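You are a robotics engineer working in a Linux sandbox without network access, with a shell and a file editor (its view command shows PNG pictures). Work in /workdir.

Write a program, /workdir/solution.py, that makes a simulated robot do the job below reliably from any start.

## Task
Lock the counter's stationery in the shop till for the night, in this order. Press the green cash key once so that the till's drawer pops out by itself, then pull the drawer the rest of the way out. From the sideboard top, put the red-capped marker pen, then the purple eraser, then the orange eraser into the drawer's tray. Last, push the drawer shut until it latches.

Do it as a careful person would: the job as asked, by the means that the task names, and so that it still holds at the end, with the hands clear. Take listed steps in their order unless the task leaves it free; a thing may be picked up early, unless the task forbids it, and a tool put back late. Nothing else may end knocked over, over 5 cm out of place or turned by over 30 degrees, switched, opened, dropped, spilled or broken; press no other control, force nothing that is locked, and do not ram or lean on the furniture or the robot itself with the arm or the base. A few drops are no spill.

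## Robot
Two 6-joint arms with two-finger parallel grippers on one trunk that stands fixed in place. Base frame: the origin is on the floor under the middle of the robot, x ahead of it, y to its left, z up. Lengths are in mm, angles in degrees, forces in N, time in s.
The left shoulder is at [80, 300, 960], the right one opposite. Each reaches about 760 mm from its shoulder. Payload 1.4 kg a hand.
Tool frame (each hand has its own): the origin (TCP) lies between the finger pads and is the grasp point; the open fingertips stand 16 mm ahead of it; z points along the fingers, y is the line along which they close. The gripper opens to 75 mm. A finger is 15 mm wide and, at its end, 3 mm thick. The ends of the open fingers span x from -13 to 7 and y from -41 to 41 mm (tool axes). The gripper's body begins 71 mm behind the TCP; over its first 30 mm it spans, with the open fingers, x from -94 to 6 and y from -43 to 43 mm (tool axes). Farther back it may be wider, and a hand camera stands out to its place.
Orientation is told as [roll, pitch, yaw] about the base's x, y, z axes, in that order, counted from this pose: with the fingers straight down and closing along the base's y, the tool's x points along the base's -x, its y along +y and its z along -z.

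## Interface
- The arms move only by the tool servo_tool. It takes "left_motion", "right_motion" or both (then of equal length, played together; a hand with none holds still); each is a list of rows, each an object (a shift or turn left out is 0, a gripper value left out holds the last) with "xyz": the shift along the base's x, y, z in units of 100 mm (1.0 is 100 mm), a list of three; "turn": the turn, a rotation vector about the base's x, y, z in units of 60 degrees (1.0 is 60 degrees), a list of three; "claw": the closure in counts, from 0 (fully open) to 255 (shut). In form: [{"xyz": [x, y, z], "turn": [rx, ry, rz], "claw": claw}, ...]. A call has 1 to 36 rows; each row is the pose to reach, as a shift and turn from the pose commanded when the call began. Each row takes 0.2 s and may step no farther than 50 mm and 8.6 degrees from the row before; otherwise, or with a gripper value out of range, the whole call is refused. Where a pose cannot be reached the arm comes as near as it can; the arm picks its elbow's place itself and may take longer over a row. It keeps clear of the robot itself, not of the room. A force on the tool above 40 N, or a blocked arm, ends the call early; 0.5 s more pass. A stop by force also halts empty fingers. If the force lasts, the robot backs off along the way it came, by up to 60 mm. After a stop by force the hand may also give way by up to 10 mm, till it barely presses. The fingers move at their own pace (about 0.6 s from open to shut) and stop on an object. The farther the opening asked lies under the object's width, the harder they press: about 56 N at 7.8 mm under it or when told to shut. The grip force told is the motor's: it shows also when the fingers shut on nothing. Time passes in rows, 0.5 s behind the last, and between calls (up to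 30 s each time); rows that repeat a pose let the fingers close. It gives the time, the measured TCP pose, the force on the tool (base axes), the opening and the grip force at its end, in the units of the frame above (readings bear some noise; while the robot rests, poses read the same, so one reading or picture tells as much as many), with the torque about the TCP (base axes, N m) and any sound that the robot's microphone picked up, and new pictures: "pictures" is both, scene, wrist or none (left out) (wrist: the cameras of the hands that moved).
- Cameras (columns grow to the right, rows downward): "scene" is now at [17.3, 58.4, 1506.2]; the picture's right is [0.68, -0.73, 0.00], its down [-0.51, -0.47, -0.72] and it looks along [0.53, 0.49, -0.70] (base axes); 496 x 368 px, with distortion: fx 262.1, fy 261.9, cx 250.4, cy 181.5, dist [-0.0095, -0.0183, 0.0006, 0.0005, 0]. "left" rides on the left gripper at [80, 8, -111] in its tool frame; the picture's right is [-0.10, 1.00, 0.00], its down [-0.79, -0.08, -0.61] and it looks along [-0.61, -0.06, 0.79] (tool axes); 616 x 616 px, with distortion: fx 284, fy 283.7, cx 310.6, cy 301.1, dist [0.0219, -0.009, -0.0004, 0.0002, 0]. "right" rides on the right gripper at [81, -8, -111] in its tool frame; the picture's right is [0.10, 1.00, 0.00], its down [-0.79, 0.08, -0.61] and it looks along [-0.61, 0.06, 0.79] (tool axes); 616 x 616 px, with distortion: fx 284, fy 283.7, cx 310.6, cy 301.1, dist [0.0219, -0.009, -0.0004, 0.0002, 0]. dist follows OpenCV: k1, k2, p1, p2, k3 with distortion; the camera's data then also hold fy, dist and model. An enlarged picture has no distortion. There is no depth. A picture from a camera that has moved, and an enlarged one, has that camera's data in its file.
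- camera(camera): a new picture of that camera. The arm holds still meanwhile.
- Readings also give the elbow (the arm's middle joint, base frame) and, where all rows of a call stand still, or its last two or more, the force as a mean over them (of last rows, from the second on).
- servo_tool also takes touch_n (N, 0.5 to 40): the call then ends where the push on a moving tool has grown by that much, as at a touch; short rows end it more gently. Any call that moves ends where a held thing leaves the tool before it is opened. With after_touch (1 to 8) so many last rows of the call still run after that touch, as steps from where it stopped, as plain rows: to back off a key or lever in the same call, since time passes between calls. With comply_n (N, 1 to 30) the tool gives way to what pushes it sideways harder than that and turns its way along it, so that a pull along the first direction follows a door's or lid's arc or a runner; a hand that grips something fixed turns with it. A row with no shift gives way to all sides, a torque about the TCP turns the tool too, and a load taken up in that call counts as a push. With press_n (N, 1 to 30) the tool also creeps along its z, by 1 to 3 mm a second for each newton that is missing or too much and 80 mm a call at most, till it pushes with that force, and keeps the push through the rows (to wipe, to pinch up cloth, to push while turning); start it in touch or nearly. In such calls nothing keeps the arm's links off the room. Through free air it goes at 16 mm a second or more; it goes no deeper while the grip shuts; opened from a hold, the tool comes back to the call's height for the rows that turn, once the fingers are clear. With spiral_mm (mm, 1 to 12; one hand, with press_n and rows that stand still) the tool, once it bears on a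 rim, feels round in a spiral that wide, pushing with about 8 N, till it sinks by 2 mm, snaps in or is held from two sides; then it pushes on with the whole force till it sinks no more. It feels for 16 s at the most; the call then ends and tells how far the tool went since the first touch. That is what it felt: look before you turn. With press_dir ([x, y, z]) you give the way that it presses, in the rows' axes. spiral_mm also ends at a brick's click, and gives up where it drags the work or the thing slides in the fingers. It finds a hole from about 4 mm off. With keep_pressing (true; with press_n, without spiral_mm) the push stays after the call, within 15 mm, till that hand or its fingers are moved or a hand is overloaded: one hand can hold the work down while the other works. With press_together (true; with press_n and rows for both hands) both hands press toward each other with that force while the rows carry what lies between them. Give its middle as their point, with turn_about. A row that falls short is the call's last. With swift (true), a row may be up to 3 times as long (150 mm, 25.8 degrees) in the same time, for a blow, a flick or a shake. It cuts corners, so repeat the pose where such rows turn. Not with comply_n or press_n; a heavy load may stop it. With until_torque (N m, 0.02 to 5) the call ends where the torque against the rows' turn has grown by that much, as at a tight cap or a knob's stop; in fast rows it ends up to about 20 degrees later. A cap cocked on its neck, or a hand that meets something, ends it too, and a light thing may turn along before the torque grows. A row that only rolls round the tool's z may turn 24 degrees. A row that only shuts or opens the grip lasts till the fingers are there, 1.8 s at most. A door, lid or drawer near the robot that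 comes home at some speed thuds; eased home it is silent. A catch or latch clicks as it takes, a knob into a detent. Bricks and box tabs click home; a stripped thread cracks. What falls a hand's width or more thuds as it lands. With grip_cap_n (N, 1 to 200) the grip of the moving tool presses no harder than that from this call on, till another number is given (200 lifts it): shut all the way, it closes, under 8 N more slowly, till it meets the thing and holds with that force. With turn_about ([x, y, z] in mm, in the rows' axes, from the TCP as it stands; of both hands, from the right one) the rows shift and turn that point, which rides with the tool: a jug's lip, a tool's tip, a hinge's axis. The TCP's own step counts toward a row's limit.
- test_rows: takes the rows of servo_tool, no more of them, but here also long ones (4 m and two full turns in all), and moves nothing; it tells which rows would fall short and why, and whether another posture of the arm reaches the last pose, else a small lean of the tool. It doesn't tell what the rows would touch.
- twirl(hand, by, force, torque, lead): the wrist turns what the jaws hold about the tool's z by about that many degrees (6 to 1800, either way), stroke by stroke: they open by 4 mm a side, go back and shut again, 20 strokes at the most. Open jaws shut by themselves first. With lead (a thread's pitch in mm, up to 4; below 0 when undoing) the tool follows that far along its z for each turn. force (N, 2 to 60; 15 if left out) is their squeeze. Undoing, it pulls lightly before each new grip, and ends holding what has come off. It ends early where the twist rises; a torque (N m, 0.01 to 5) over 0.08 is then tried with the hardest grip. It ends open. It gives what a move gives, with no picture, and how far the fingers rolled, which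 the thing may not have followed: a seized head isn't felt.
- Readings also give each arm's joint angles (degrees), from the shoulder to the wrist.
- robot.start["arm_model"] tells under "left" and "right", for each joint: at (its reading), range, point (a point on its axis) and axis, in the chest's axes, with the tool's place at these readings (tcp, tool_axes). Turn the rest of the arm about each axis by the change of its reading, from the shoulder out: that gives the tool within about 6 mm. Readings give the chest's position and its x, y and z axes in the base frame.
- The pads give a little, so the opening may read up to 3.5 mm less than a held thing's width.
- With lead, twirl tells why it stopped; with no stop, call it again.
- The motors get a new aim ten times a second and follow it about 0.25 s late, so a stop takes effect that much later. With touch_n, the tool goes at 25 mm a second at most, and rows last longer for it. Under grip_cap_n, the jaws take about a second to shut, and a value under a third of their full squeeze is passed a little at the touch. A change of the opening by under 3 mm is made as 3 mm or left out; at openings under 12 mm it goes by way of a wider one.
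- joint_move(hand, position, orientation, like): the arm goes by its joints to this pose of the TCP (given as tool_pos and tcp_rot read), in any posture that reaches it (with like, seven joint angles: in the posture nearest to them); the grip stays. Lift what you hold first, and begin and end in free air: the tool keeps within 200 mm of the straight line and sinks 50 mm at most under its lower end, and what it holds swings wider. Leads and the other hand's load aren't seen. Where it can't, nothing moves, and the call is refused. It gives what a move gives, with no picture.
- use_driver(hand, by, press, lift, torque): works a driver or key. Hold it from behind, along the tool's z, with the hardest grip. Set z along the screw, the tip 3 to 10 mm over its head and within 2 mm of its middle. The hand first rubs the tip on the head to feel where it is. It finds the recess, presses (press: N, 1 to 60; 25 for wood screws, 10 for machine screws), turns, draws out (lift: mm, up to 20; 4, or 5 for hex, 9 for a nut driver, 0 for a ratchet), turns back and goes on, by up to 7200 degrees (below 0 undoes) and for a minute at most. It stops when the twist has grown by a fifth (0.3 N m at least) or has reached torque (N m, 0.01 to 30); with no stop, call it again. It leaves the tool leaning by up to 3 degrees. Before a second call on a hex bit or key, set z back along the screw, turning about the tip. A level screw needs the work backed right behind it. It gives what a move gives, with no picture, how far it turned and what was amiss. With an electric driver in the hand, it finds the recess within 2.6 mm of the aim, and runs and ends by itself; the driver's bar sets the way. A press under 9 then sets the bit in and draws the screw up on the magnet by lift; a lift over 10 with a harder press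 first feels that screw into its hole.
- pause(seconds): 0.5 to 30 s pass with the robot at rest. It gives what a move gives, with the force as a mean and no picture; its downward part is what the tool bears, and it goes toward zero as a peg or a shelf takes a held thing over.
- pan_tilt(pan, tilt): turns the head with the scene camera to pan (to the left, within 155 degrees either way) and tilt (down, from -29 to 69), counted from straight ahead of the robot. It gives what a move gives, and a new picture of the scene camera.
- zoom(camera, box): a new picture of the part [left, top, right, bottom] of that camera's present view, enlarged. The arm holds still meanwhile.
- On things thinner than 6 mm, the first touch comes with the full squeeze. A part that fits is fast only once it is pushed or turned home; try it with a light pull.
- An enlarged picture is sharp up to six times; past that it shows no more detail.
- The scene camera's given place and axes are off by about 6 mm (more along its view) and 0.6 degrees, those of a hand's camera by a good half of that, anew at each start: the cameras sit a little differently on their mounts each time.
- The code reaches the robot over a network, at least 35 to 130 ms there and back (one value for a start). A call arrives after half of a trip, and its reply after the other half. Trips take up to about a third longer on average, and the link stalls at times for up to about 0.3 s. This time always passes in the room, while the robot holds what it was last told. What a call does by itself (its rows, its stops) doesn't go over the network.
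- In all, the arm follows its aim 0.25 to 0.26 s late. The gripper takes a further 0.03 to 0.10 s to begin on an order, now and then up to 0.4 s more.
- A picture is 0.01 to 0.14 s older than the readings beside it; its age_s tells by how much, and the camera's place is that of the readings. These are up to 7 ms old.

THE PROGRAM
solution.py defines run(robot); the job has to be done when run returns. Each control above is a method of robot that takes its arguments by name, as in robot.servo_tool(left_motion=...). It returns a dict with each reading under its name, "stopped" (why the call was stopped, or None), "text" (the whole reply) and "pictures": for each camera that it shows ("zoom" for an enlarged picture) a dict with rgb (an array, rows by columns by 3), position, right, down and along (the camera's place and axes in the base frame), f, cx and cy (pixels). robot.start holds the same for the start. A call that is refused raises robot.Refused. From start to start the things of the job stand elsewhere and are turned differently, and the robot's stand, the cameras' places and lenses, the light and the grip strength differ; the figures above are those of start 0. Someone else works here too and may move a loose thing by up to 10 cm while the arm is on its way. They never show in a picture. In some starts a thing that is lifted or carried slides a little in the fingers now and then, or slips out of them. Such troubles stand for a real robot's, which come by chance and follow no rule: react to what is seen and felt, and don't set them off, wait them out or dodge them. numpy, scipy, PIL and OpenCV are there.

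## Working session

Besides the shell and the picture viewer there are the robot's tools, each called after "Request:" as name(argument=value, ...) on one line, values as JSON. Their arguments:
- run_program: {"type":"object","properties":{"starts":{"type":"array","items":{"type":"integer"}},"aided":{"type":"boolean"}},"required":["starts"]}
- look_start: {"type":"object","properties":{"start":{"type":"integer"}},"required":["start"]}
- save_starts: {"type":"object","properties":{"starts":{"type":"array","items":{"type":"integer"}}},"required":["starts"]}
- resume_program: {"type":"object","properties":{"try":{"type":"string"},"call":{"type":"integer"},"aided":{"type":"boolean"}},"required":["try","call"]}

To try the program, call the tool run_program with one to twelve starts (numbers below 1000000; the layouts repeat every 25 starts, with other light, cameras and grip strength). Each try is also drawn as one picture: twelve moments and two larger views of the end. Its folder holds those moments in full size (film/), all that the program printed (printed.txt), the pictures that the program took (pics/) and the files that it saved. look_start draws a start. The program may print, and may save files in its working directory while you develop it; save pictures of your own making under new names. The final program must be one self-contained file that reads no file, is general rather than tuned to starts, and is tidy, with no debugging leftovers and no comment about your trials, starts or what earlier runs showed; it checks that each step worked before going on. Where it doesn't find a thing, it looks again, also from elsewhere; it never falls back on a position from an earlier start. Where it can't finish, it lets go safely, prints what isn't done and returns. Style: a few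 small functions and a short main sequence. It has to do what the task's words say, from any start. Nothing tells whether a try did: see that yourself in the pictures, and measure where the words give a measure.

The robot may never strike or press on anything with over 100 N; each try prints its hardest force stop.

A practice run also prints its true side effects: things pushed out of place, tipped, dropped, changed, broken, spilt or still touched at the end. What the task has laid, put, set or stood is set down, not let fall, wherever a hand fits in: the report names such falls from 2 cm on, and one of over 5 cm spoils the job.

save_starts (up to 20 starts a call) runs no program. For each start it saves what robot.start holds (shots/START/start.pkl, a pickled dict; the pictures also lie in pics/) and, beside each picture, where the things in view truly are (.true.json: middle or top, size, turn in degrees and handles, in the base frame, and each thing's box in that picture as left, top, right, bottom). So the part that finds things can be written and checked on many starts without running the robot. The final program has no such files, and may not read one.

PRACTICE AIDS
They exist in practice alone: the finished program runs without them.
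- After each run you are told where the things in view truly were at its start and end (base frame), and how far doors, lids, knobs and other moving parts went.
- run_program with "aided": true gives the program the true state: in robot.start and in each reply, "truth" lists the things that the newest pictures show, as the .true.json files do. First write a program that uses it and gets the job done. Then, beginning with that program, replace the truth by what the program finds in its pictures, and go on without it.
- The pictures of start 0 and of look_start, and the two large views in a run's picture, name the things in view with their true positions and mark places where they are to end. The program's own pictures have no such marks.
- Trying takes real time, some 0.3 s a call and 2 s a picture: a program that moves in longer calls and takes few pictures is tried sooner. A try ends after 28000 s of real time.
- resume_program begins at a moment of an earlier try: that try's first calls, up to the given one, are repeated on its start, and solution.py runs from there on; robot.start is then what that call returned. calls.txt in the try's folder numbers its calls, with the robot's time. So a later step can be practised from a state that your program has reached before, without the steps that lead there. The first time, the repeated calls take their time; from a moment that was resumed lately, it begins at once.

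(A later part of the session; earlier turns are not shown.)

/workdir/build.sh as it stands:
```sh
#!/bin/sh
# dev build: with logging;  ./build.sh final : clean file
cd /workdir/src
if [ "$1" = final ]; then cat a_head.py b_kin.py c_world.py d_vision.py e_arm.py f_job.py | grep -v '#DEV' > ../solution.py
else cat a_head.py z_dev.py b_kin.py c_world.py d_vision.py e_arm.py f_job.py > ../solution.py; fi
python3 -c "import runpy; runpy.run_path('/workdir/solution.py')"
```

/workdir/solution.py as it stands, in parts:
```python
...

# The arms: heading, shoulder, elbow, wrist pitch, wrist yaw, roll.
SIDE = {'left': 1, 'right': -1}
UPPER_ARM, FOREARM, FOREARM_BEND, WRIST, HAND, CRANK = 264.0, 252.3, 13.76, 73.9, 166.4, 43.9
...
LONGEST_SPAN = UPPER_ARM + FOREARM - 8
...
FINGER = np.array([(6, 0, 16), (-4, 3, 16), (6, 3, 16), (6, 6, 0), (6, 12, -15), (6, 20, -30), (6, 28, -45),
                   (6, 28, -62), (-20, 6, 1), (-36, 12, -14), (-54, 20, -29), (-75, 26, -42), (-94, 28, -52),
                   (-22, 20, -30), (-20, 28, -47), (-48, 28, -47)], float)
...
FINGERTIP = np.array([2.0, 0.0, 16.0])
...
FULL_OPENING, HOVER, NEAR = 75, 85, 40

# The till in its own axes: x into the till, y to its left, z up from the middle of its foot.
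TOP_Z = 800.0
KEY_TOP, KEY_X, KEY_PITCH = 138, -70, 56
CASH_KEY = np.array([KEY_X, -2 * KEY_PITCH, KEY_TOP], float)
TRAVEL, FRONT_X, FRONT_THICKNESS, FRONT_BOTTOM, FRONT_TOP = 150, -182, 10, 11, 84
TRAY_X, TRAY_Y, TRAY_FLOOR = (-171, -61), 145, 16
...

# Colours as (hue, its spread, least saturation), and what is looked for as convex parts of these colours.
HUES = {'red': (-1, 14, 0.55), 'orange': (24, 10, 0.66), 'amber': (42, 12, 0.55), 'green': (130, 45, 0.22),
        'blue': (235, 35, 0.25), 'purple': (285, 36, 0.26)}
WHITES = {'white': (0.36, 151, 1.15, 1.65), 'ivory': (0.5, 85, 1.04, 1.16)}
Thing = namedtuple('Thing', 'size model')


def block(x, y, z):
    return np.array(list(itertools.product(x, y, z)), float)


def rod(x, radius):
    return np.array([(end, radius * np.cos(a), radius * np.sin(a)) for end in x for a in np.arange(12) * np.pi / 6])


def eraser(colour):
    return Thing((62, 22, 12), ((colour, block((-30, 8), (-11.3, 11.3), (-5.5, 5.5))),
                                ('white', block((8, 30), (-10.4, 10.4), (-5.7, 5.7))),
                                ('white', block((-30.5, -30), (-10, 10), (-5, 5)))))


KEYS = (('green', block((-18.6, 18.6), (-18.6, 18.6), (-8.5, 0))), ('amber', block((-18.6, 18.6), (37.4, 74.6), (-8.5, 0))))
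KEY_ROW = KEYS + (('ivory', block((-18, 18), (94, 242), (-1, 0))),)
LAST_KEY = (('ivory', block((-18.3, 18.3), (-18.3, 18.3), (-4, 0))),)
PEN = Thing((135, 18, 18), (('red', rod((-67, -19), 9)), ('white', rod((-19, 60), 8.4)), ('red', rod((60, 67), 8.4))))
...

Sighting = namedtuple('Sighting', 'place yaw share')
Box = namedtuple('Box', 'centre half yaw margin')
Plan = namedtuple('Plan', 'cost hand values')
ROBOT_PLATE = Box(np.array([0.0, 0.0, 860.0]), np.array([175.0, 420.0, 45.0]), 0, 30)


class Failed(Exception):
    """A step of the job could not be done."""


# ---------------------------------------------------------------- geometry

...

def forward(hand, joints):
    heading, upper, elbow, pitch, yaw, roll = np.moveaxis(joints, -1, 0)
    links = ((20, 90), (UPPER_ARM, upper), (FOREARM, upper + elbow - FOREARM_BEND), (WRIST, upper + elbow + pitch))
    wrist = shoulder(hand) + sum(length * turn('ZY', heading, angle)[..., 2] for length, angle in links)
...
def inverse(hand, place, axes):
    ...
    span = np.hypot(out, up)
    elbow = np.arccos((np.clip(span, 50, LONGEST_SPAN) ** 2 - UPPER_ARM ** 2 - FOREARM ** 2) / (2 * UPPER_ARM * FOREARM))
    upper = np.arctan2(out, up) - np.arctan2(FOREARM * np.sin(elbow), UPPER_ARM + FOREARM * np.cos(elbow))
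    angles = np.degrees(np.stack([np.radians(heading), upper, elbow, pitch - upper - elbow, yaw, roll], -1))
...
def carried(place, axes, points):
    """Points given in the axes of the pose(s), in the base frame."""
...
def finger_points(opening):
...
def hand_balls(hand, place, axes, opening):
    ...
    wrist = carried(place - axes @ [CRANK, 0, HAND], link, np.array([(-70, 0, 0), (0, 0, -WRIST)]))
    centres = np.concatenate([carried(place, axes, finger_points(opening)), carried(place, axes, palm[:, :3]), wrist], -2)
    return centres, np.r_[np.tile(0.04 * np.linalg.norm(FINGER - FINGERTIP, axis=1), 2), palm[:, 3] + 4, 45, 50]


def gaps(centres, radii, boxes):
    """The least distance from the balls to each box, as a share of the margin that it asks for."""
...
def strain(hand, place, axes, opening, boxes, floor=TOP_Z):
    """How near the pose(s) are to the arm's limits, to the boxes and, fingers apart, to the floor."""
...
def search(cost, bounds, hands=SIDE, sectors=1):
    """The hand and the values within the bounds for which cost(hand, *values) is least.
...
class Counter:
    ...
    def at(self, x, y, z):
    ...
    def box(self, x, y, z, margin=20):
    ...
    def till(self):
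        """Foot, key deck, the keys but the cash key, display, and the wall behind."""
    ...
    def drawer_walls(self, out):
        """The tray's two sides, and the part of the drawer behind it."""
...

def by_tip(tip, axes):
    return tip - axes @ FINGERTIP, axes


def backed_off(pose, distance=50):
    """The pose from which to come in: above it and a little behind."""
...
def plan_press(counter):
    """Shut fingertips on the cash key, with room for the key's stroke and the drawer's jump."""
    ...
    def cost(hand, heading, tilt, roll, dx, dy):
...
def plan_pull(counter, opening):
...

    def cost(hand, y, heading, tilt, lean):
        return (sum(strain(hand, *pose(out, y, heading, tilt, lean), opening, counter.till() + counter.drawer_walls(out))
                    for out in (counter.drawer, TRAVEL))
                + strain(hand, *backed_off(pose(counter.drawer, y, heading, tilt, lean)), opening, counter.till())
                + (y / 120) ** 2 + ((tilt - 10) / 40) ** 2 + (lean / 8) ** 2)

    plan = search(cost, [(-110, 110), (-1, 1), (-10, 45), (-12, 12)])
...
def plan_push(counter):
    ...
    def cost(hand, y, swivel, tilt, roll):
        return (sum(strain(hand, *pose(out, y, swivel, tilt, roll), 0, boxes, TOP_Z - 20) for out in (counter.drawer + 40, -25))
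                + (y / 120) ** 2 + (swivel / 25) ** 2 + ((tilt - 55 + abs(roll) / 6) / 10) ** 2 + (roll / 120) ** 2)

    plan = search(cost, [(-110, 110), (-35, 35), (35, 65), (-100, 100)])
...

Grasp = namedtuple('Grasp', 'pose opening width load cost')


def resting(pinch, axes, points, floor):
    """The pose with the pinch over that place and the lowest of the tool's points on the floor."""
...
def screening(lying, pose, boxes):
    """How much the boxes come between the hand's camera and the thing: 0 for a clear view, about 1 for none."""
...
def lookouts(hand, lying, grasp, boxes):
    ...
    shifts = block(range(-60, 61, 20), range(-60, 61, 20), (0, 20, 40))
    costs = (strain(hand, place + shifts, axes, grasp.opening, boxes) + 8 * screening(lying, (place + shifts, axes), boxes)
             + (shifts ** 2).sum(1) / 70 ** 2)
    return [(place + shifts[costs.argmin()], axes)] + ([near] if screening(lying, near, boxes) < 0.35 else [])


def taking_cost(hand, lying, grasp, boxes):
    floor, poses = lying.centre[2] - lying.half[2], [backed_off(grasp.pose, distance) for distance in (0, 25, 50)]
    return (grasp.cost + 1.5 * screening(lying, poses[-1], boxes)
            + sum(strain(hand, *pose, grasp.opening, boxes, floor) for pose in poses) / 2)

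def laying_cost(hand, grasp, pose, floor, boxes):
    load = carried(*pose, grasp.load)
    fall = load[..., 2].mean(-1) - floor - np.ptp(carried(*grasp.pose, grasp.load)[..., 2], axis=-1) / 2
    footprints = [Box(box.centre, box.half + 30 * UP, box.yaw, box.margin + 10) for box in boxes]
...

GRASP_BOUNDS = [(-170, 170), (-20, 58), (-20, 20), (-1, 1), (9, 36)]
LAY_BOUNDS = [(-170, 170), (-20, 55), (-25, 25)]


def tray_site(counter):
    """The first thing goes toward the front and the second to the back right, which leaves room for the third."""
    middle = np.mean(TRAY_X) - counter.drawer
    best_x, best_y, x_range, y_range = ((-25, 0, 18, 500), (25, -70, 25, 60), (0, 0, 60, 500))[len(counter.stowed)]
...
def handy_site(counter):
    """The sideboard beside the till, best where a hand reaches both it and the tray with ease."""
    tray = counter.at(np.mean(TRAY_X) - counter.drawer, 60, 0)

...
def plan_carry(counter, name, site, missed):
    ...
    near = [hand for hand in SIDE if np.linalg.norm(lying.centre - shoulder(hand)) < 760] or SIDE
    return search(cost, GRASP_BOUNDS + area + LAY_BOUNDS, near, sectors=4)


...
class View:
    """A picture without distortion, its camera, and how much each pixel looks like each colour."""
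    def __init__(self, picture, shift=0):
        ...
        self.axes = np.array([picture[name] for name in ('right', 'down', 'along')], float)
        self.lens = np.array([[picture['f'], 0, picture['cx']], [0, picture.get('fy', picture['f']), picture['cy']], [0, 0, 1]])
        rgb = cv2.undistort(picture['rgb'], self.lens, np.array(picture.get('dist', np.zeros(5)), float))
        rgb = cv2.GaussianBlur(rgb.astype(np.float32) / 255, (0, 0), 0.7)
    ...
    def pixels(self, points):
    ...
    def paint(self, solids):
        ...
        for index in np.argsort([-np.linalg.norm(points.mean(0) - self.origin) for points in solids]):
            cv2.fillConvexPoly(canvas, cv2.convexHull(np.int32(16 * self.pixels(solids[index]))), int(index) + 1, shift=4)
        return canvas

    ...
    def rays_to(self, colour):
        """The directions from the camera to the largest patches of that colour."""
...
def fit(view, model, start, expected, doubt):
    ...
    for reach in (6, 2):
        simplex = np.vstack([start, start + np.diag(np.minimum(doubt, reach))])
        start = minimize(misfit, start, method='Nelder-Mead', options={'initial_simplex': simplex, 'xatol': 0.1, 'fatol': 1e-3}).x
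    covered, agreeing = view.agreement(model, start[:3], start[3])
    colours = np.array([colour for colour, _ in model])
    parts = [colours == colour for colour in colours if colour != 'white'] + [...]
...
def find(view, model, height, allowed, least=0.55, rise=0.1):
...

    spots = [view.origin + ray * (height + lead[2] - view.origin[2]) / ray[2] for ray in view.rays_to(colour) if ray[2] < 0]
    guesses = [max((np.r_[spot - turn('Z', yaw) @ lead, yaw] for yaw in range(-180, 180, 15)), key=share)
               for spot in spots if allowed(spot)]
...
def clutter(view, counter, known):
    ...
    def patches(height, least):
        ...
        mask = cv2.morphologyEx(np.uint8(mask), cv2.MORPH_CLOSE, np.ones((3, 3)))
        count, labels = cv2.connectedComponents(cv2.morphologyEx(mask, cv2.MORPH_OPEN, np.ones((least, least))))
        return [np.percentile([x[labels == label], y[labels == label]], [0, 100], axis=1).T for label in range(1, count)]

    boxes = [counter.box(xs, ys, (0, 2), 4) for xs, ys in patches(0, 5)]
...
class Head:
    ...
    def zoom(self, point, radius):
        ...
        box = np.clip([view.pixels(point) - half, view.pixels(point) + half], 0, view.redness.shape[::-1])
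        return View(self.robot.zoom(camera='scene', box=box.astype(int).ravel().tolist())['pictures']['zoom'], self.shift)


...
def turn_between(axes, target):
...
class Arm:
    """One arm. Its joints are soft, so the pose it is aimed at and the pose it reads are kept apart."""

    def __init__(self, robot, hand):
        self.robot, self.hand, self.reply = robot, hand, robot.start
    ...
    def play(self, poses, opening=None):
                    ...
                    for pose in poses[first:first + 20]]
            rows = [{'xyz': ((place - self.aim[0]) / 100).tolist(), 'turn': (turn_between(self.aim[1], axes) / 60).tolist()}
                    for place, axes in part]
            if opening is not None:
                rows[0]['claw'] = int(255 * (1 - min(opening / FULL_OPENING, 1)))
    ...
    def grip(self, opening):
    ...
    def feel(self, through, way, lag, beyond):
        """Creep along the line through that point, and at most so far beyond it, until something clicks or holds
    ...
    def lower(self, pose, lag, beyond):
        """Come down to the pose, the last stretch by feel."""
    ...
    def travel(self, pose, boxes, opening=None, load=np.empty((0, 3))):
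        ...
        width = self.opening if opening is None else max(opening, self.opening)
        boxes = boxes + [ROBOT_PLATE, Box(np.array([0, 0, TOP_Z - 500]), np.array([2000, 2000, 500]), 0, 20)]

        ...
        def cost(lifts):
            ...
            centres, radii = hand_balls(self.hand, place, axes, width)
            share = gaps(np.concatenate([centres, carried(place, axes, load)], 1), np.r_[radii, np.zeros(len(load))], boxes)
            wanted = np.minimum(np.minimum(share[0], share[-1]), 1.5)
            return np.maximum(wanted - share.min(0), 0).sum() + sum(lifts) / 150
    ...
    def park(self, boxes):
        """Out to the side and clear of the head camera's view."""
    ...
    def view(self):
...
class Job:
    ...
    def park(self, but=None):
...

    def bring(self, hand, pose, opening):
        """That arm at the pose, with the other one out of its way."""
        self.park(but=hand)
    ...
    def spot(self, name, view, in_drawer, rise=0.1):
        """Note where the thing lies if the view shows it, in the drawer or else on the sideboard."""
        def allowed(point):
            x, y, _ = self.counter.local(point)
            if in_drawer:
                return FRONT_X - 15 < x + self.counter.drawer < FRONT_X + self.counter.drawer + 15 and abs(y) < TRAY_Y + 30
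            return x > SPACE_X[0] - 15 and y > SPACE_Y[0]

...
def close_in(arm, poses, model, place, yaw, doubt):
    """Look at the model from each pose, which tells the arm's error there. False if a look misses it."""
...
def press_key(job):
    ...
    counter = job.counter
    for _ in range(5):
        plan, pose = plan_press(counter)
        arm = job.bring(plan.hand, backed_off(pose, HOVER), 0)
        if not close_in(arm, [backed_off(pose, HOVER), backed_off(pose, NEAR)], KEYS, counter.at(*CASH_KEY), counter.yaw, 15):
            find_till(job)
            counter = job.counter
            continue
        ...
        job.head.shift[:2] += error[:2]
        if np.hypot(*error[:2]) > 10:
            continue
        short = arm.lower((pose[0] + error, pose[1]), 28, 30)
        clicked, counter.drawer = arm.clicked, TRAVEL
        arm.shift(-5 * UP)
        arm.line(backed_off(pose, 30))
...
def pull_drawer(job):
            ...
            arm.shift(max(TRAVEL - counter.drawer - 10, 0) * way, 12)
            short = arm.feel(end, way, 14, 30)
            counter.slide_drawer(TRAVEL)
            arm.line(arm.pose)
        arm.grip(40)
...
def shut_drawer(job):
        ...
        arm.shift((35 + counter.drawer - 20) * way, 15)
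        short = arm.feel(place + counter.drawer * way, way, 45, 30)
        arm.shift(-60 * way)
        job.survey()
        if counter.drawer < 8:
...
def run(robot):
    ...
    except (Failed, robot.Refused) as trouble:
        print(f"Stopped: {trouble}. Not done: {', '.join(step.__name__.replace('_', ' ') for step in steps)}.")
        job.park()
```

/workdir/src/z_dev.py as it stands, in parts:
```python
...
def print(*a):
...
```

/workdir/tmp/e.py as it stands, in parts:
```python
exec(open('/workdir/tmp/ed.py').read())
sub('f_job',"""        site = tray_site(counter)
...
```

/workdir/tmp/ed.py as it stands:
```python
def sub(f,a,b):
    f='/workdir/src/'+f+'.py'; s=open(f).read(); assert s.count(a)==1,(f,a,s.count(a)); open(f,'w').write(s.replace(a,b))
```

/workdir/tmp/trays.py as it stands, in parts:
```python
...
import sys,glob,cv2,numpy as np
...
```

```bash
cd /workdir && cp -r src tmp/src_ctx4 && python3 - <<'E'
exec(open('/workdir/tmp/ed.py').read())
# ---- a_head
sub('a_head',"# The arms: heading, shoulder, elbow, wrist pitch, wrist yaw, roll.\n","# The arms. Their joints are heading, shoulder, elbow, wrist pitch, wrist yaw and roll.\n")
sub('a_head',"""# Colours as (hue, its spread, least saturation), and what is looked for as convex parts of these colours.
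""","""# Colours: (hue, its spread, least saturation), or for the pale ones (most saturation, width in pixels of the
# surroundings, and the brightness against those from which they begin to count and count fully).
""")
sub('a_head',"""Thing = namedtuple('Thing', 'size model')


def block(x, y, z):
""","""
Thing = namedtuple('Thing', 'size model')
Sighting = namedtuple('Sighting', 'place yaw share')
Box = namedtuple('Box', 'centre half yaw margin')
Grasp = namedtuple('Grasp', 'pose opening width load cost')
Plan = namedtuple('Plan', 'cost hand values')


class Failed(Exception):
    \"\"\"A step of the job could not be done.\"\"\"


# ---------------------------------------------------------------- models: convex parts, each of one colour

def block(x, y, z):
""")
sub('a_head',"""KEYS = (('green', block((-18.6, 18.6), (-18.6, 18.6), (-8.5, 0))), ('amber', block((-18.6, 18.6), (37.4, 74.6), (-8.5, 0))))
""","""KEYS = (('green', block((-18.6, 18.6), (-18.6, 18.6), (-8.5, 0))),
        ('amber', block((-18.6, 18.6), (37.4, 74.6), (-8.5, 0))))
""")
sub('a_head',"""
Sighting = namedtuple('Sighting', 'place yaw share')
Box = namedtuple('Box', 'centre half yaw margin')
Plan = namedtuple('Plan', 'cost hand values')
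ROBOT_PLATE = Box(np.array([0.0, 0.0, 860.0]), np.array([175.0, 420.0, 45.0]), 0, 30)


class Failed(Exception):
    \"\"\"A step of the job could not be done.\"\"\"

""","""ROBOT_PLATE = Box(np.array([0.0, 0.0, 860.0]), np.array([175.0, 420.0, 45.0]), 0, 30)
BELOW_TOP = Box(np.array([0.0, 0.0, TOP_Z - 500]), np.array([2000.0, 2000.0, 500.0]), 0, 20)

""")
sub('a_head',"# The till in its own axes: x into the till, y to its left, z up from the middle of its foot.\nTOP_Z = 800.0\n",
 "# The sideboard's height, and the till in its own axes: x into it, y to its left, z up from the middle of its foot.\nTOP_Z = 800.0\n")
# ---- b_kin
sub('b_kin',"""    elbow = np.arccos((np.clip(span, 50, LONGEST_SPAN) ** 2 - UPPER_ARM ** 2 - FOREARM ** 2) / (2 * UPPER_ARM * FOREARM))
""","""    reached = np.clip(span, 50, LONGEST_SPAN)
    elbow = np.arccos((reached ** 2 - UPPER_ARM ** 2 - FOREARM ** 2) / (2 * UPPER_ARM * FOREARM))
""")
sub('b_kin',"""    centres = np.concatenate([carried(place, axes, finger_points(opening)), carried(place, axes, palm[:, :3]), wrist], -2)
    return centres, np.r_[np.tile(0.04 * np.linalg.norm(FINGER - FINGERTIP, axis=1), 2), palm[:, 3] + 4, 45, 50]
""","""    centres = [carried(place, axes, finger_points(opening)), carried(place, axes, palm[:, :3]), wrist]
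    slack = 0.04 * np.linalg.norm(FINGER - FINGERTIP, axis=1)
    return np.concatenate(centres, -2), np.r_[slack, slack, palm[:, 3] + 4, 45, 50]
""")
sub('b_kin',"def forward(hand, joints):\n","def forward(hand, joints):\n    \"\"\"The pose(s) for these joint angles.\"\"\"\n")
# ---- c_world
sub('c_world',"""    def cost(hand, y, heading, tilt, lean):
        return (sum(strain(hand, *pose(out, y, heading, tilt, lean), opening, counter.till() + counter.drawer_walls(out))
                    for out in (counter.drawer, TRAVEL))
                + strain(hand, *backed_off(pose(counter.drawer, y, heading, tilt, lean)), opening, counter.till())
                + (y / 120) ** 2 + ((tilt - 10) / 40) ** 2 + (lean / 8) ** 2)
""","""    def cost(hand, y, heading, tilt, lean):
        poses = [(out, pose(out, y, heading, tilt, lean)) for out in (counter.drawer, TRAVEL)]
        return (sum(strain(hand, *p, opening, counter.till() + counter.drawer_walls(out)) for out, p in poses)
                + strain(hand, *backed_off(poses[0][1]), opening, counter.till())
                + (y / 120) ** 2 + ((tilt - 10) / 40) ** 2 + (lean / 8) ** 2)
""")
sub('c_world',"""        return (sum(strain(hand, *pose(out, y, swivel, tilt, roll), 0, boxes, TOP_Z - 20) for out in (counter.drawer + 40, -25))
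                + (y / 120) ** 2 + (swivel / 25) ** 2 + ((tilt - 55 + abs(roll) / 6) / 10) ** 2 + (roll / 120) ** 2)
""","""        poses = [pose(out, y, swivel, tilt, roll) for out in (counter.drawer + 40, -25)]
        return (sum(strain(hand, *p, 0, boxes, TOP_Z - 20) for p in poses)
                + (y / 120) ** 2 + (swivel / 25) ** 2 + ((tilt - 55 + abs(roll) / 6) / 10) ** 2 + (roll / 120) ** 2)
""")
sub('c_world',"Grasp = namedtuple('Grasp', 'pose opening width load cost')\n\n\n","")
sub('c_world',"""    costs = (strain(hand, place + shifts, axes, grasp.opening, boxes) + 8 * screening(lying, (place + shifts, axes), boxes)
             + (shifts ** 2).sum(1) / 70 ** 2)
""","""    costs = (strain(hand, place + shifts, axes, grasp.opening, boxes) + (shifts ** 2).sum(1) / 70 ** 2
             + 8 * screening(lying, (place + shifts, axes), boxes))
""")
sub('c_world',"""GRASP_BOUNDS = [(-170, 170), (-20, 58), (-20, 20), (-1, 1), (9, 36)]
LAY_BOUNDS = [(-170, 170), (-20, 55), (-25, 25)]


""","")
sub('c_world',"""    return search(cost, GRASP_BOUNDS + area + LAY_BOUNDS, near, sectors=4)
""","""    grasping, laying = [(-170, 170), (-20, 58), (-20, 20), (-1, 1), (9, 36)], [(-170, 170), (-20, 55), (-25, 25)]
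    return search(cost, grasping + area + laying, near, sectors=4)
""")
sub('c_world',"""    \"\"\"The first thing goes toward the front and the second to the back right, which leaves room for the third.\"\"\"
""","""    \"\"\"The tray's floor, the area on it and the cost of each spot.
    The first thing goes toward the front and the second to the back right, which leaves room for the third.\"\"\"
""")
sub('c_world',"""    \"\"\"The sideboard beside the till, best where a hand reaches both it and the tray with ease.\"\"\"
""","""    \"\"\"The same for the sideboard beside the till, best where a hand reaches both it and the tray with ease.\"\"\"
""")
sub('c_world',"def by_tip(tip, axes):\n","def by_tip(tip, axes):\n    \"\"\"The pose with the fingertips at that place.\"\"\"\n")
sub('c_world',"def taking_cost(hand, lying, grasp, boxes):\n","def taking_cost(hand, lying, grasp, boxes):\n    \"\"\"How hard it is to come in to this grasp and to see the thing on the way.\"\"\"\n")
sub('c_world',"def laying_cost(hand, grasp, pose, floor, boxes):\n","def laying_cost(hand, grasp, pose, floor, boxes):\n    \"\"\"How hard it is to come down to this pose, and how far the thing would lie from flat and free there.\"\"\"\n")
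# ---- d_vision
sub('d_vision',"""        self.lens = np.array([[picture['f'], 0, picture['cx']], [0, picture.get('fy', picture['f']), picture['cy']], [0, 0, 1]])
""","""        fx, fy = picture['f'], picture.get('fy', picture['f'])
        self.lens = np.array([[fx, 0, picture['cx']], [0, fy, picture['cy']], [0, 0, 1]])
""")
sub('d_vision',"""            cv2.fillConvexPoly(canvas, cv2.convexHull(np.int32(16 * self.pixels(solids[index]))), int(index) + 1, shift=4)
""","""            outline = cv2.convexHull(np.int32(16 * self.pixels(solids[index])))
            cv2.fillConvexPoly(canvas, outline, int(index) + 1, shift=4)
""")
sub('d_vision',"""        simplex = np.vstack([start, start + np.diag(np.minimum(doubt, reach))])
        start = minimize(misfit, start, method='Nelder-Mead', options={'initial_simplex': simplex, 'xatol': 0.1, 'fatol': 1e-3}).x
""","""        simplex = np.vstack([start, start + np.diag(np.minimum(doubt, reach))])
        options = {'initial_simplex': simplex, 'xatol': 0.1, 'fatol': 1e-3}
        start = minimize(misfit, start, method='Nelder-Mead', options=options).x
""")
sub('d_vision',"""    spots = [view.origin + ray * (height + lead[2] - view.origin[2]) / ray[2] for ray in view.rays_to(colour) if ray[2] < 0]
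""","""    drop = height + lead[2] - view.origin[2]
    spots = [view.origin + ray * drop / ray[2] for ray in view.rays_to(colour) if ray[2] < 0]
""")
sub('d_vision',"""        count, labels = cv2.connectedComponents(cv2.morphologyEx(mask, cv2.MORPH_OPEN, np.ones((least, least))))
        return [np.percentile([x[labels == label], y[labels == label]], [0, 100], axis=1).T for label in range(1, count)]
""","""        count, labels = cv2.connectedComponents(cv2.morphologyEx(mask, cv2.MORPH_OPEN, np.ones((least, least))))
        return [np.percentile([x[labels == n], y[labels == n]], [0, 100], axis=1).T for n in range(1, count)]
""")
sub('d_vision',"""        return View(self.robot.zoom(camera='scene', box=box.astype(int).ravel().tolist())['pictures']['zoom'], self.shift)
""","""        reply = self.robot.zoom(camera='scene', box=box.astype(int).ravel().tolist())
        return View(reply['pictures']['zoom'], self.shift)
""")
# ---- e_arm
sub('e_arm',"""            rows = [{'xyz': ((place - self.aim[0]) / 100).tolist(), 'turn': (turn_between(self.aim[1], axes) / 60).tolist()}
                    for place, axes in part]
""","""            rows = [{'xyz': ((place - self.aim[0]) / 100).tolist(),
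                     'turn': (turn_between(self.aim[1], axes) / 60).tolist()} for place, axes in part]
""")
sub('e_arm',"""            share = gaps(np.concatenate([centres, carried(place, axes, load)], 1), np.r_[radii, np.zeros(len(load))], boxes)
""","""            centres = np.concatenate([centres, carried(place, axes, load)], 1)
            share = gaps(centres, np.r_[radii, np.zeros(len(load))], boxes)
""")
sub('e_arm',"boxes = boxes + [ROBOT_PLATE, Box(np.array([0, 0, TOP_Z - 500]), np.array([2000, 2000, 500]), 0, 20)]","boxes = boxes + [ROBOT_PLATE, BELOW_TOP]")
sub('e_arm',"""    \"\"\"One arm. Its joints are soft, so the pose it is aimed at and the pose it reads are kept apart.\"\"\"
""","""    \"\"\"One arm. Its joints are soft, so the pose it is aimed at and the pose it reads are kept apart.
    Its error is what has to be added to a place for the hand to truly get there.\"\"\"
""")
# ---- f_job
sub('f_job',"""            if in_drawer:
                return FRONT_X - 15 < x + self.counter.drawer < FRONT_X + self.counter.drawer + 15 and abs(y) < TRAY_Y + 30
""","""            if in_drawer:
                return FRONT_X - self.counter.drawer - 15 < x < FRONT_X + 15 and abs(y) < TRAY_Y + 30
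""")
sub('f_job',"""    for _ in range(5):
        plan, pose = plan_press(counter)
        print('PRESS', plan)  #DEV
        arm = job.bring(plan.hand, backed_off(pose, HOVER), 0)
        if not close_in(arm, [backed_off(pose, HOVER), backed_off(pose, NEAR)], KEYS, counter.at(*CASH_KEY), counter.yaw, 15):
""","""    for attempt in range(5):
        plan, pose = plan_press(counter)
        print('PRESS', plan)  #DEV
        looks = [backed_off(pose, HOVER), backed_off(pose, NEAR)]
        arm = job.bring(plan.hand, looks[0], 0)
        if not close_in(arm, looks, KEYS, counter.at(*CASH_KEY), counter.yaw, 15):
""")
sub('f_job',"""        if np.hypot(*error[:2]) > 10:
            continue
        short = arm.lower((pose[0] + error, pose[1]), 28, 30)
        print('   pressed', short, arm.clicked)  #DEV
""","""        if attempt == 0 and np.hypot(*error[:2]) > 10:
            continue
        arm.lower((pose[0] + error, pose[1]), 28, 30)
        print('   pressed', (arm.pose[0] - pose[0] - error)[2], arm.clicked)  #DEV
""")
sub('f_job',"""            short = arm.feel(end, way, 14, 30)
            print('   pulled', short)  #DEV
""","""            arm.feel(end, way, 14, 30)
            print('   pulled', (end - arm.pose[0]) @ way)  #DEV
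""")
sub('f_job',"""        short = arm.feel(place + counter.drawer * way, way, 45, 30)
        print('   pushed', short, arm.clicked)  #DEV
""","""        arm.feel(place + counter.drawer * way, way, 45, 30)
        print('   pushed', (place + counter.drawer * way - arm.pose[0]) @ way, arm.clicked)  #DEV
""")
sub('f_job',"""        print(f"Stopped: {trouble}. Not done: {', '.join(step.__name__.replace('_', ' ') for step in steps)}.")
        job.park()
""","""        undone = ', '.join(step.__name__.replace('_', ' ') for step in steps)
        print(f'Stopped: {trouble}. Not done: {undone}.')
        job.withdraw()
""")
sub('f_job',"""    def bring(self, hand, pose, opening):
""","""    def withdraw(self):
        \"\"\"Let go of the drawer, or of a thing that has been set down, and take both hands clear.\"\"\"
        for arm in self.arms.values():
            if arm.holding:
                arm.grip(arm.opening + 14)
        self.park()

    def bring(self, hand, pose, opening):
""")
E
./build.sh final; awk 'length>120 {print FILENAME": "FNR": "length}' solution.py; ./build.sh
```

```text
(no output)
```

Request:
run_program(starts=[347,372,397,343])

```text
start 347: the program ran to its end; ended at 275 s after 189 calls; force stops 0; side effects: none; picture: runs/015_start347/film.png
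truly, at the start (base frame, mm): cash till key middle [808.0, 126.0, 934.0], slid to -0.0 (shut 0.0, open 4.0); till drawer middle [739.0, 216.0, 832.0], slid to 0.0 (shut 0.0, open 150.0); marker pen middle [457.0, 459.0, 809.0], turned -81.0 degrees; eraser middle [450.0, 337.0, 806.0], turned 116.0 degrees; eraser middle [533.0, 293.0, 806.0], turned 40.0 degrees; coin middle [438.0, 424.0, 801.0], turned -45.0 degrees; twenty pence till key middle [649.0, 284.0, 934.0], slid to -0.0 (shut 0.0, open 4.0); cash box key middle [509.0, 536.0, 836.0], turned to 0.0 degrees (shut 0.0, open 90.0); fifty pence till key middle [689.0, 245.0, 934.0], slid to -0.0 (shut 0.0, open 4.0); cash box lid middle [571.0, 599.0, 876.0], turned to -0.0 degrees (shut 0.0, open 105.0); one pound fifty till key middle [728.0, 205.0, 934.0], slid to -0.0 (shut 0.0, open 4.0); cash box middle [573.0, 601.0, 826.0], turned -45.0 degrees; top sideboard drawer middle [404.0, 560.0, 630.0], slid to 0.0 (shut 0.0, open 308.0); clear till key middle [768.0, 165.0, 934.0], slid to -0.0 (shut 0.0, open 4.0); shop till middle [778.0, 255.0, 902.0], turned -45.0 degrees
truly, at the end (base frame, mm): cash till key middle [808.0, 126.0, 934.0], slid to -0.0 (shut 0.0, open 4.0); till drawer middle [739.0, 216.0, 832.0], slid to -0.0 (shut 0.0, open 150.0); marker pen middle [653.0, 195.0, 825.0], turned 130.0 degrees; till coin tray top [698.0, 175.0, 816.0], turned -45.0 degrees; eraser middle [679.0, 212.0, 822.0], turned 131.0 degrees
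truly, parts that move: cash till key slides from 0 (shut) to 4 (open) mm: -0 at the start, -0 to 2.4 on the way, -0 at the end; till drawer slides from 0 (shut) to 150 (open) mm: 0 at the start, 0 to 150 on the way, -0 at the end; twenty pence till key slides from 0 (shut) to 4 (open) mm: -0 at the start, -0 to -0 on the way, -0 at the end; cash box key turns from 0 (shut) to 90 (open) degrees: 0 at the start, 0 to 0 on the way, 0 at the end; fifty pence till key slides from 0 (shut) to 4 (open) mm: -0 at the start, -0 to -0 on the way, -0 at the end; cash box lid turns from 0 (shut) to 105 (open) degrees: -0 at the start, -0 to -0 on the way, -0 at the end; one pound fifty till key slides from 0 (shut) to 4 (open) mm: -0 at the start, -0 to -0 on the way, -0 at the end; top sideboard drawer slides from 0 (shut) to 308 (open) mm: 0 at the start, 0 to 0 on the way, 0 at the end

start 372: the program ran to its end; ended at 301 s after 216 calls; force stops 1, the hardest at 40 N; side effects: none; picture: runs/015_start372/film.png
truly, at the start (base frame, mm): cash till key middle [808.0, 126.0, 934.0], slid to -0.0 (shut 0.0, open 4.0); till drawer middle [739.0, 216.0, 832.0], slid to 0.0 (shut 0.0, open 150.0); marker pen middle [457.0, 459.0, 809.0], turned -81.0 degrees; till coin tray top [698.0, 175.0, 816.0], turned -45.0 degrees; eraser middle [450.0, 337.0, 806.0], turned 116.0 degrees; eraser middle [533.0, 293.0, 806.0], turned 40.0 degrees; coin middle [438.0, 424.0, 801.0], turned -45.0 degrees; twenty pence till key middle [649.0, 284.0, 934.0], slid to -0.0 (shut 0.0, open 4.0); cash box key middle [509.0, 536.0, 836.0], turned to 0.0 degrees (shut 0.0, open 90.0); fifty pence till key middle [689.0, 245.0, 934.0], slid to -0.0 (shut 0.0,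 open 4.0); cash box lid middle [571.0, 599.0, 876.0], turned to -0.0 degrees (shut 0.0, open 105.0); one pound fifty till key middle [728.0, 205.0, 934.0], slid to -0.0 (shut 0.0, open 4.0); cash box middle [573.0, 601.0, 826.0], turned -45.0 degrees; top sideboard drawer middle [404.0, 560.0, 630.0], slid to 0.0 (shut 0.0, open 308.0); clear till key middle [768.0, 165.0, 934.0], slid to -0.0 (shut 0.0, open 4.0); shop till middle [778.0, 255.0, 902.0], turned -45.0 degrees
truly, at the end (base frame, mm): cash till key middle [808.0, 126.0, 934.0], slid to -0.0 (shut 0.0, open 4.0); till drawer middle [739.0, 216.0, 832.0], slid to 0.0 (shut 0.0, open 150.0); marker pen middle [657.0, 195.0, 825.0], turned 130.0 degrees; till coin tray top [698.0, 175.0, 816.0], turned -45.0 degrees; eraser middle [675.0, 227.0, 822.0], turned 129.0 degrees
truly, parts that move: cash till key slides from 0 (shut) to 4 (open) mm: -0 at the start, -0 to 3.4 on the way, -0 at the end; till drawer slides from 0 (shut) to 150 (open) mm: 0 at the start, 0 to 150 on the way, 0 at the end; twenty pence till key slides from 0 (shut) to 4 (open) mm: -0 at the start, -0 to -0 on the way, -0 at the end; cash box key turns from 0 (shut) to 90 (open) degrees: 0 at the start, 0 to 0 on the way, 0 at the end; fifty pence till key slides from 0 (shut) to 4 (open) mm: -0 at the start, -0 to -0 on the way, -0 at the end; cash box lid turns from 0 (shut) to 105 (open) degrees: -0 at the start, -0 to -0 on the way, -0 at the end; one pound fifty till key slides from 0 (shut) to 4 (open) mm: -0 at the start, -0 to -0 on the way, -0 at the end; top sideboard drawer slides from 0 (shut) to 308 (open) mm: 0 at the start, 0 to 0 on the way, 0 at the end

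start 397: the program ran to its end; ended at 359 s after 232 calls; force stops 0; side effects: none; picture: runs/015_start397/film.png
truly, at the start (base frame, mm): cash till key middle [808.0, 126.0, 934.0], slid to -0.0 (shut 0.0, open 4.0); till drawer middle [739.0, 216.0, 832.0], slid to 0.0 (shut 0.0, open 150.0); marker pen middle [457.0, 459.0, 809.0], turned -81.0 degrees; eraser middle [450.0, 337.0, 806.0], turned 116.0 degrees; eraser middle [533.0, 293.0, 806.0], turned 40.0 degrees; coin middle [438.0, 424.0, 801.0], turned -45.0 degrees; twenty pence till key middle [649.0, 284.0, 934.0], slid to -0.0 (shut 0.0, open 4.0); cash box key middle [509.0, 536.0, 836.0], turned to 0.0 degrees (shut 0.0, open 90.0); fifty pence till key middle [689.0, 245.0, 934.0], slid to -0.0 (shut 0.0, open 4.0); cash box lid middle [571.0, 599.0, 876.0], turned to -0.0 degrees (shut 0.0, open 105.0); one pound fifty till key middle [728.0, 205.0, 934.0], slid to -0.0 (shut 0.0, open 4.0); cash box middle [573.0, 601.0, 826.0], turned -45.0 degrees; top sideboard drawer middle [404.0, 560.0, 630.0], slid to 0.0 (shut 0.0, open 308.0); clear till key middle [768.0, 165.0, 934.0], slid to -0.0 (shut 0.0, open 4.0); shop till middle [778.0, 255.0, 902.0], turned -45.0 degrees
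truly, at the end (base frame, mm): cash till key middle [808.0, 126.0, 934.0], slid to -0.0 (shut 0.0, open 4.0); till drawer middle [739.0, 216.0, 832.0], slid to -0.0 (shut 0.0, open 150.0); marker pen middle [652.0, 194.0, 825.0], turned -53.0 degrees; till coin tray top [698.0, 175.0, 816.0], turned -45.0 degrees; eraser middle [687.0, 209.0, 822.0], turned 126.0 degrees
truly, parts that move: cash till key slides from 0 (shut) to 4 (open) mm: -0 at the start, -0 to 1 on the way, -0 at the end; till drawer slides from 0 (shut) to 150 (open) mm: 0 at the start, 0 to 150 on the way, -0 at the end; twenty pence till key slides from 0 (shut) to 4 (open) mm: -0 at the start, -0 to -0 on the way, -0 at the end; cash box key turns from 0 (shut) to 90 (open) degrees: 0 at the start, 0 to 0 on the way, 0 at the end; fifty pence till key slides from 0 (shut) to 4 (open) mm: -0 at the start, -0 to -0 on the way, -0 at the end; cash box lid turns from 0 (shut) to 105 (open) degrees: -0 at the start, -0 to -0 on the way, -0 at the end; one pound fifty till key slides from 0 (shut) to 4 (open) mm: -0 at the start, -0 to -0 on the way, -0 at the end; top sideboard drawer slides from 0 (shut) to 308 (open) mm: 0 at the start, 0 to 0 on the way, 0 at the end

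start 343: the program ran to its end; ended at 280 s after 186 calls; force stops 0; side effects: none; picture: runs/015_start343/film.png
truly, at the start (base frame, mm): cash till key middle [660.0, -82.0, 934.0], slid to -0.0 (shut 0.0, open 4.0); till drawer middle [676.0, 30.0, 832.0], slid to 0.0 (shut 0.0, open 150.0); marker pen middle [569.0, 351.0, 809.0], turned -94.0 degrees; till coin tray top [617.0, 30.0, 816.0], turned -90.0 degrees; eraser middle [672.0, 368.0, 806.0], turned -95.0 degrees; eraser middle [669.0, 290.0, 806.0], turned -81.0 degrees; coin middle [610.0, 390.0, 801.0], turned -90.0 degrees; bag of carded red buttons middle [570.0, -475.0, 765.0], turned -86.0 degrees; bag of carded blue buttons middle [505.0, -575.0, 765.0], turned -95.0 degrees; twenty pence till key middle [660.0, 142.0, 934.0], slid to -0.0 (shut 0.0, open 4.0); fifty pence till key middle [660.0, 86.0, 934.0], slid to -0.0 (shut 0.0, open 4.0); one pound fifty till key middle [660.0, 30.0, 934.0], slid to -0.0 (shut 0.0, open 4.0); clear till key middle [660.0, -26.0, 934.0], slid to -0.0 (shut 0.0, open 4.0); top sideboard drawer middle [682.0, 510.0, 630.0], slid to 0.0 (shut 0.0, open 308.0); cash box lid middle [828.0, 420.0, 876.0], turned to -0.0 degrees (shut 0.0, open 105.0)
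truly, at the end (base frame, mm): cash till key middle [660.0, -82.0, 934.0], slid to -0.0 (shut 0.0, open 4.0); till drawer middle [676.0, 30.0, 832.0], slid to 0.0 (shut 0.0, open 150.0); marker pen middle [610.0, 67.0, 824.0], turned 82.0 degrees; till coin tray top [617.0, 30.0, 816.0], turned -90.0 degrees; eraser middle [629.0, 43.0, 822.0], turned -97.0 degrees
truly, parts that move: cash till key slides from 0 (shut) to 4 (open) mm: -0 at the start, -0 to 4 on the way, -0 at the end; till drawer slides from 0 (shut) to 150 (open) mm: 0 at the start, 0 to 150 on the way, 0 at the end; twenty pence till key slides from 0 (shut) to 4 (open) mm: -0 at the start, -0 to -0 on the way, -0 at the end; fifty pence till key slides from 0 (shut) to 4 (open) mm: -0 at the start, -0 to -0 on the way, -0 at the end; one pound fifty till key slides from 0 (shut) to 4 (open) mm: -0 at the start, -0 to -0 on the way, -0 at the end; clear till key slides from 0 (shut) to 4 (open) mm: -0 at the start, -0 to -0 on the way, -0 at the end; top sideboard drawer slides from 0 (shut) to 308 (open) mm: 0 at the start, 0 to 0 on the way, 0 at the end; cash box lid turns from 0 (shut) to 105 (open) degrees: -0 at the start, -0 to -0 on the way, -0 at the end
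```

```bash
cd /workdir && python3 tmp/summ.py runs/015_*; python3 tmp/trays.py runs/015_*
```

```text
015_start343 D-2 280s key c0.9 e(1,-10,-10)s0.7 | c0.8 e(-0,11,-13)s0.8 pr0T D101 PULL w17 D149
 mar l c1.4 h85>-96 t24>24 e(4,2,-6)s0.9 t4 w16 L8 D148 d(3,-7)z25 s0.9
 pur l c3.2 h-2>-0 t36>36 e(7,-2,-9)s0.9 t6 w61 L2 D147 d(-0,-7)z22 s0.9
 ora l c3.6 h11>-4 t35>36 e(5,3,-11)s0.8 t6 w61 L-0 D143 d(1,-5)z22 s0.9
 PUSH -6T D-2
015_start347 D-1 275s key c6.3 e(13,6,-6)s0.8 | c18.4 e(-1,-6,-8)s0.8 pr3T D102 PULL w16 D150
 mar l c1.4 h98>-52 t31>31 e(-10,2,-1)s0.9 t2 w16 L0 D150 d(-1,-0)z25 s0.8
 pur l c2.1 h-64>-44 t39>47 e(-7,-6,-7)s0.6 t0 w21 L-0 D150 d(-4,-4)z22 s0.9
 ora l c4.0 h-49>41 t45>41 e(-4,-3,-7)s0.8 t1 w61 L5 D149 d(-5,-12)z22 s0.9
 PUSH 1T D0
015_start372 D2 300s key c5.8 e(3,-10,-9)s0.8 | c7.1 e(2,3,-7)s0.8 pr-1T D105 PULL w16 D153
 mar l c1.3 h99>-53 t29>29 e(-5,-17,2)s0.9 t-2 w15 L-2 D153 d(-6,-5)z25 s0.7
 pur l c1.9 h-64>-45 t38>46 e(2,-14,-5)s0.6 <<161s stopped in row 1 (left hand): the force on the tool passed i>> t-1 w35 D153 d(60,353)z6 s1.0
 pur l c2.8 h-52>-42 t29>44 e(4,-16,-9)s0.7 t2 w21 L3 D153 d(2,3)z22 s0.9
 ora l c3.5 h-48>42 t44>38 e(1,-5,-4)s0.8 t-1 w62 tr!0.19 L4 D151 d(6,-2)z22 s0.9
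 PUSH 6T D2
015_start397 D-1 358s key c30.5 e(-2,11,-4)s0.8 | c22.6 e(-1,-3,-4)s0.8 pr4F D-1 | c22.6 e(1,4,-4)s0.8 pr2F D102 PULL w16 D150
 mar l c1.4 h97>-53 t31>32 NONE85 D150 d(199,324)z9 s0.9
 mar l c2.2 h-77>-55 t26>30 e(-14,-11,-4)s0.8 t3 w16 L-2 D150 d(-3,-3)z25 s0.6
 pur l c2.0 h-67>-45 t39>47 e(-9,-14,-10)s0.6 t3 w21 L2 D150 d(-2,-2)z22 s0.9
 ora l c4.2 h-49>36 t45>40 det4.3 e(-8,-7,-9)s0.8 t3 w61 L5 D149 d(2,-9)z22 s0.9
 PUSH 10T D-1
```

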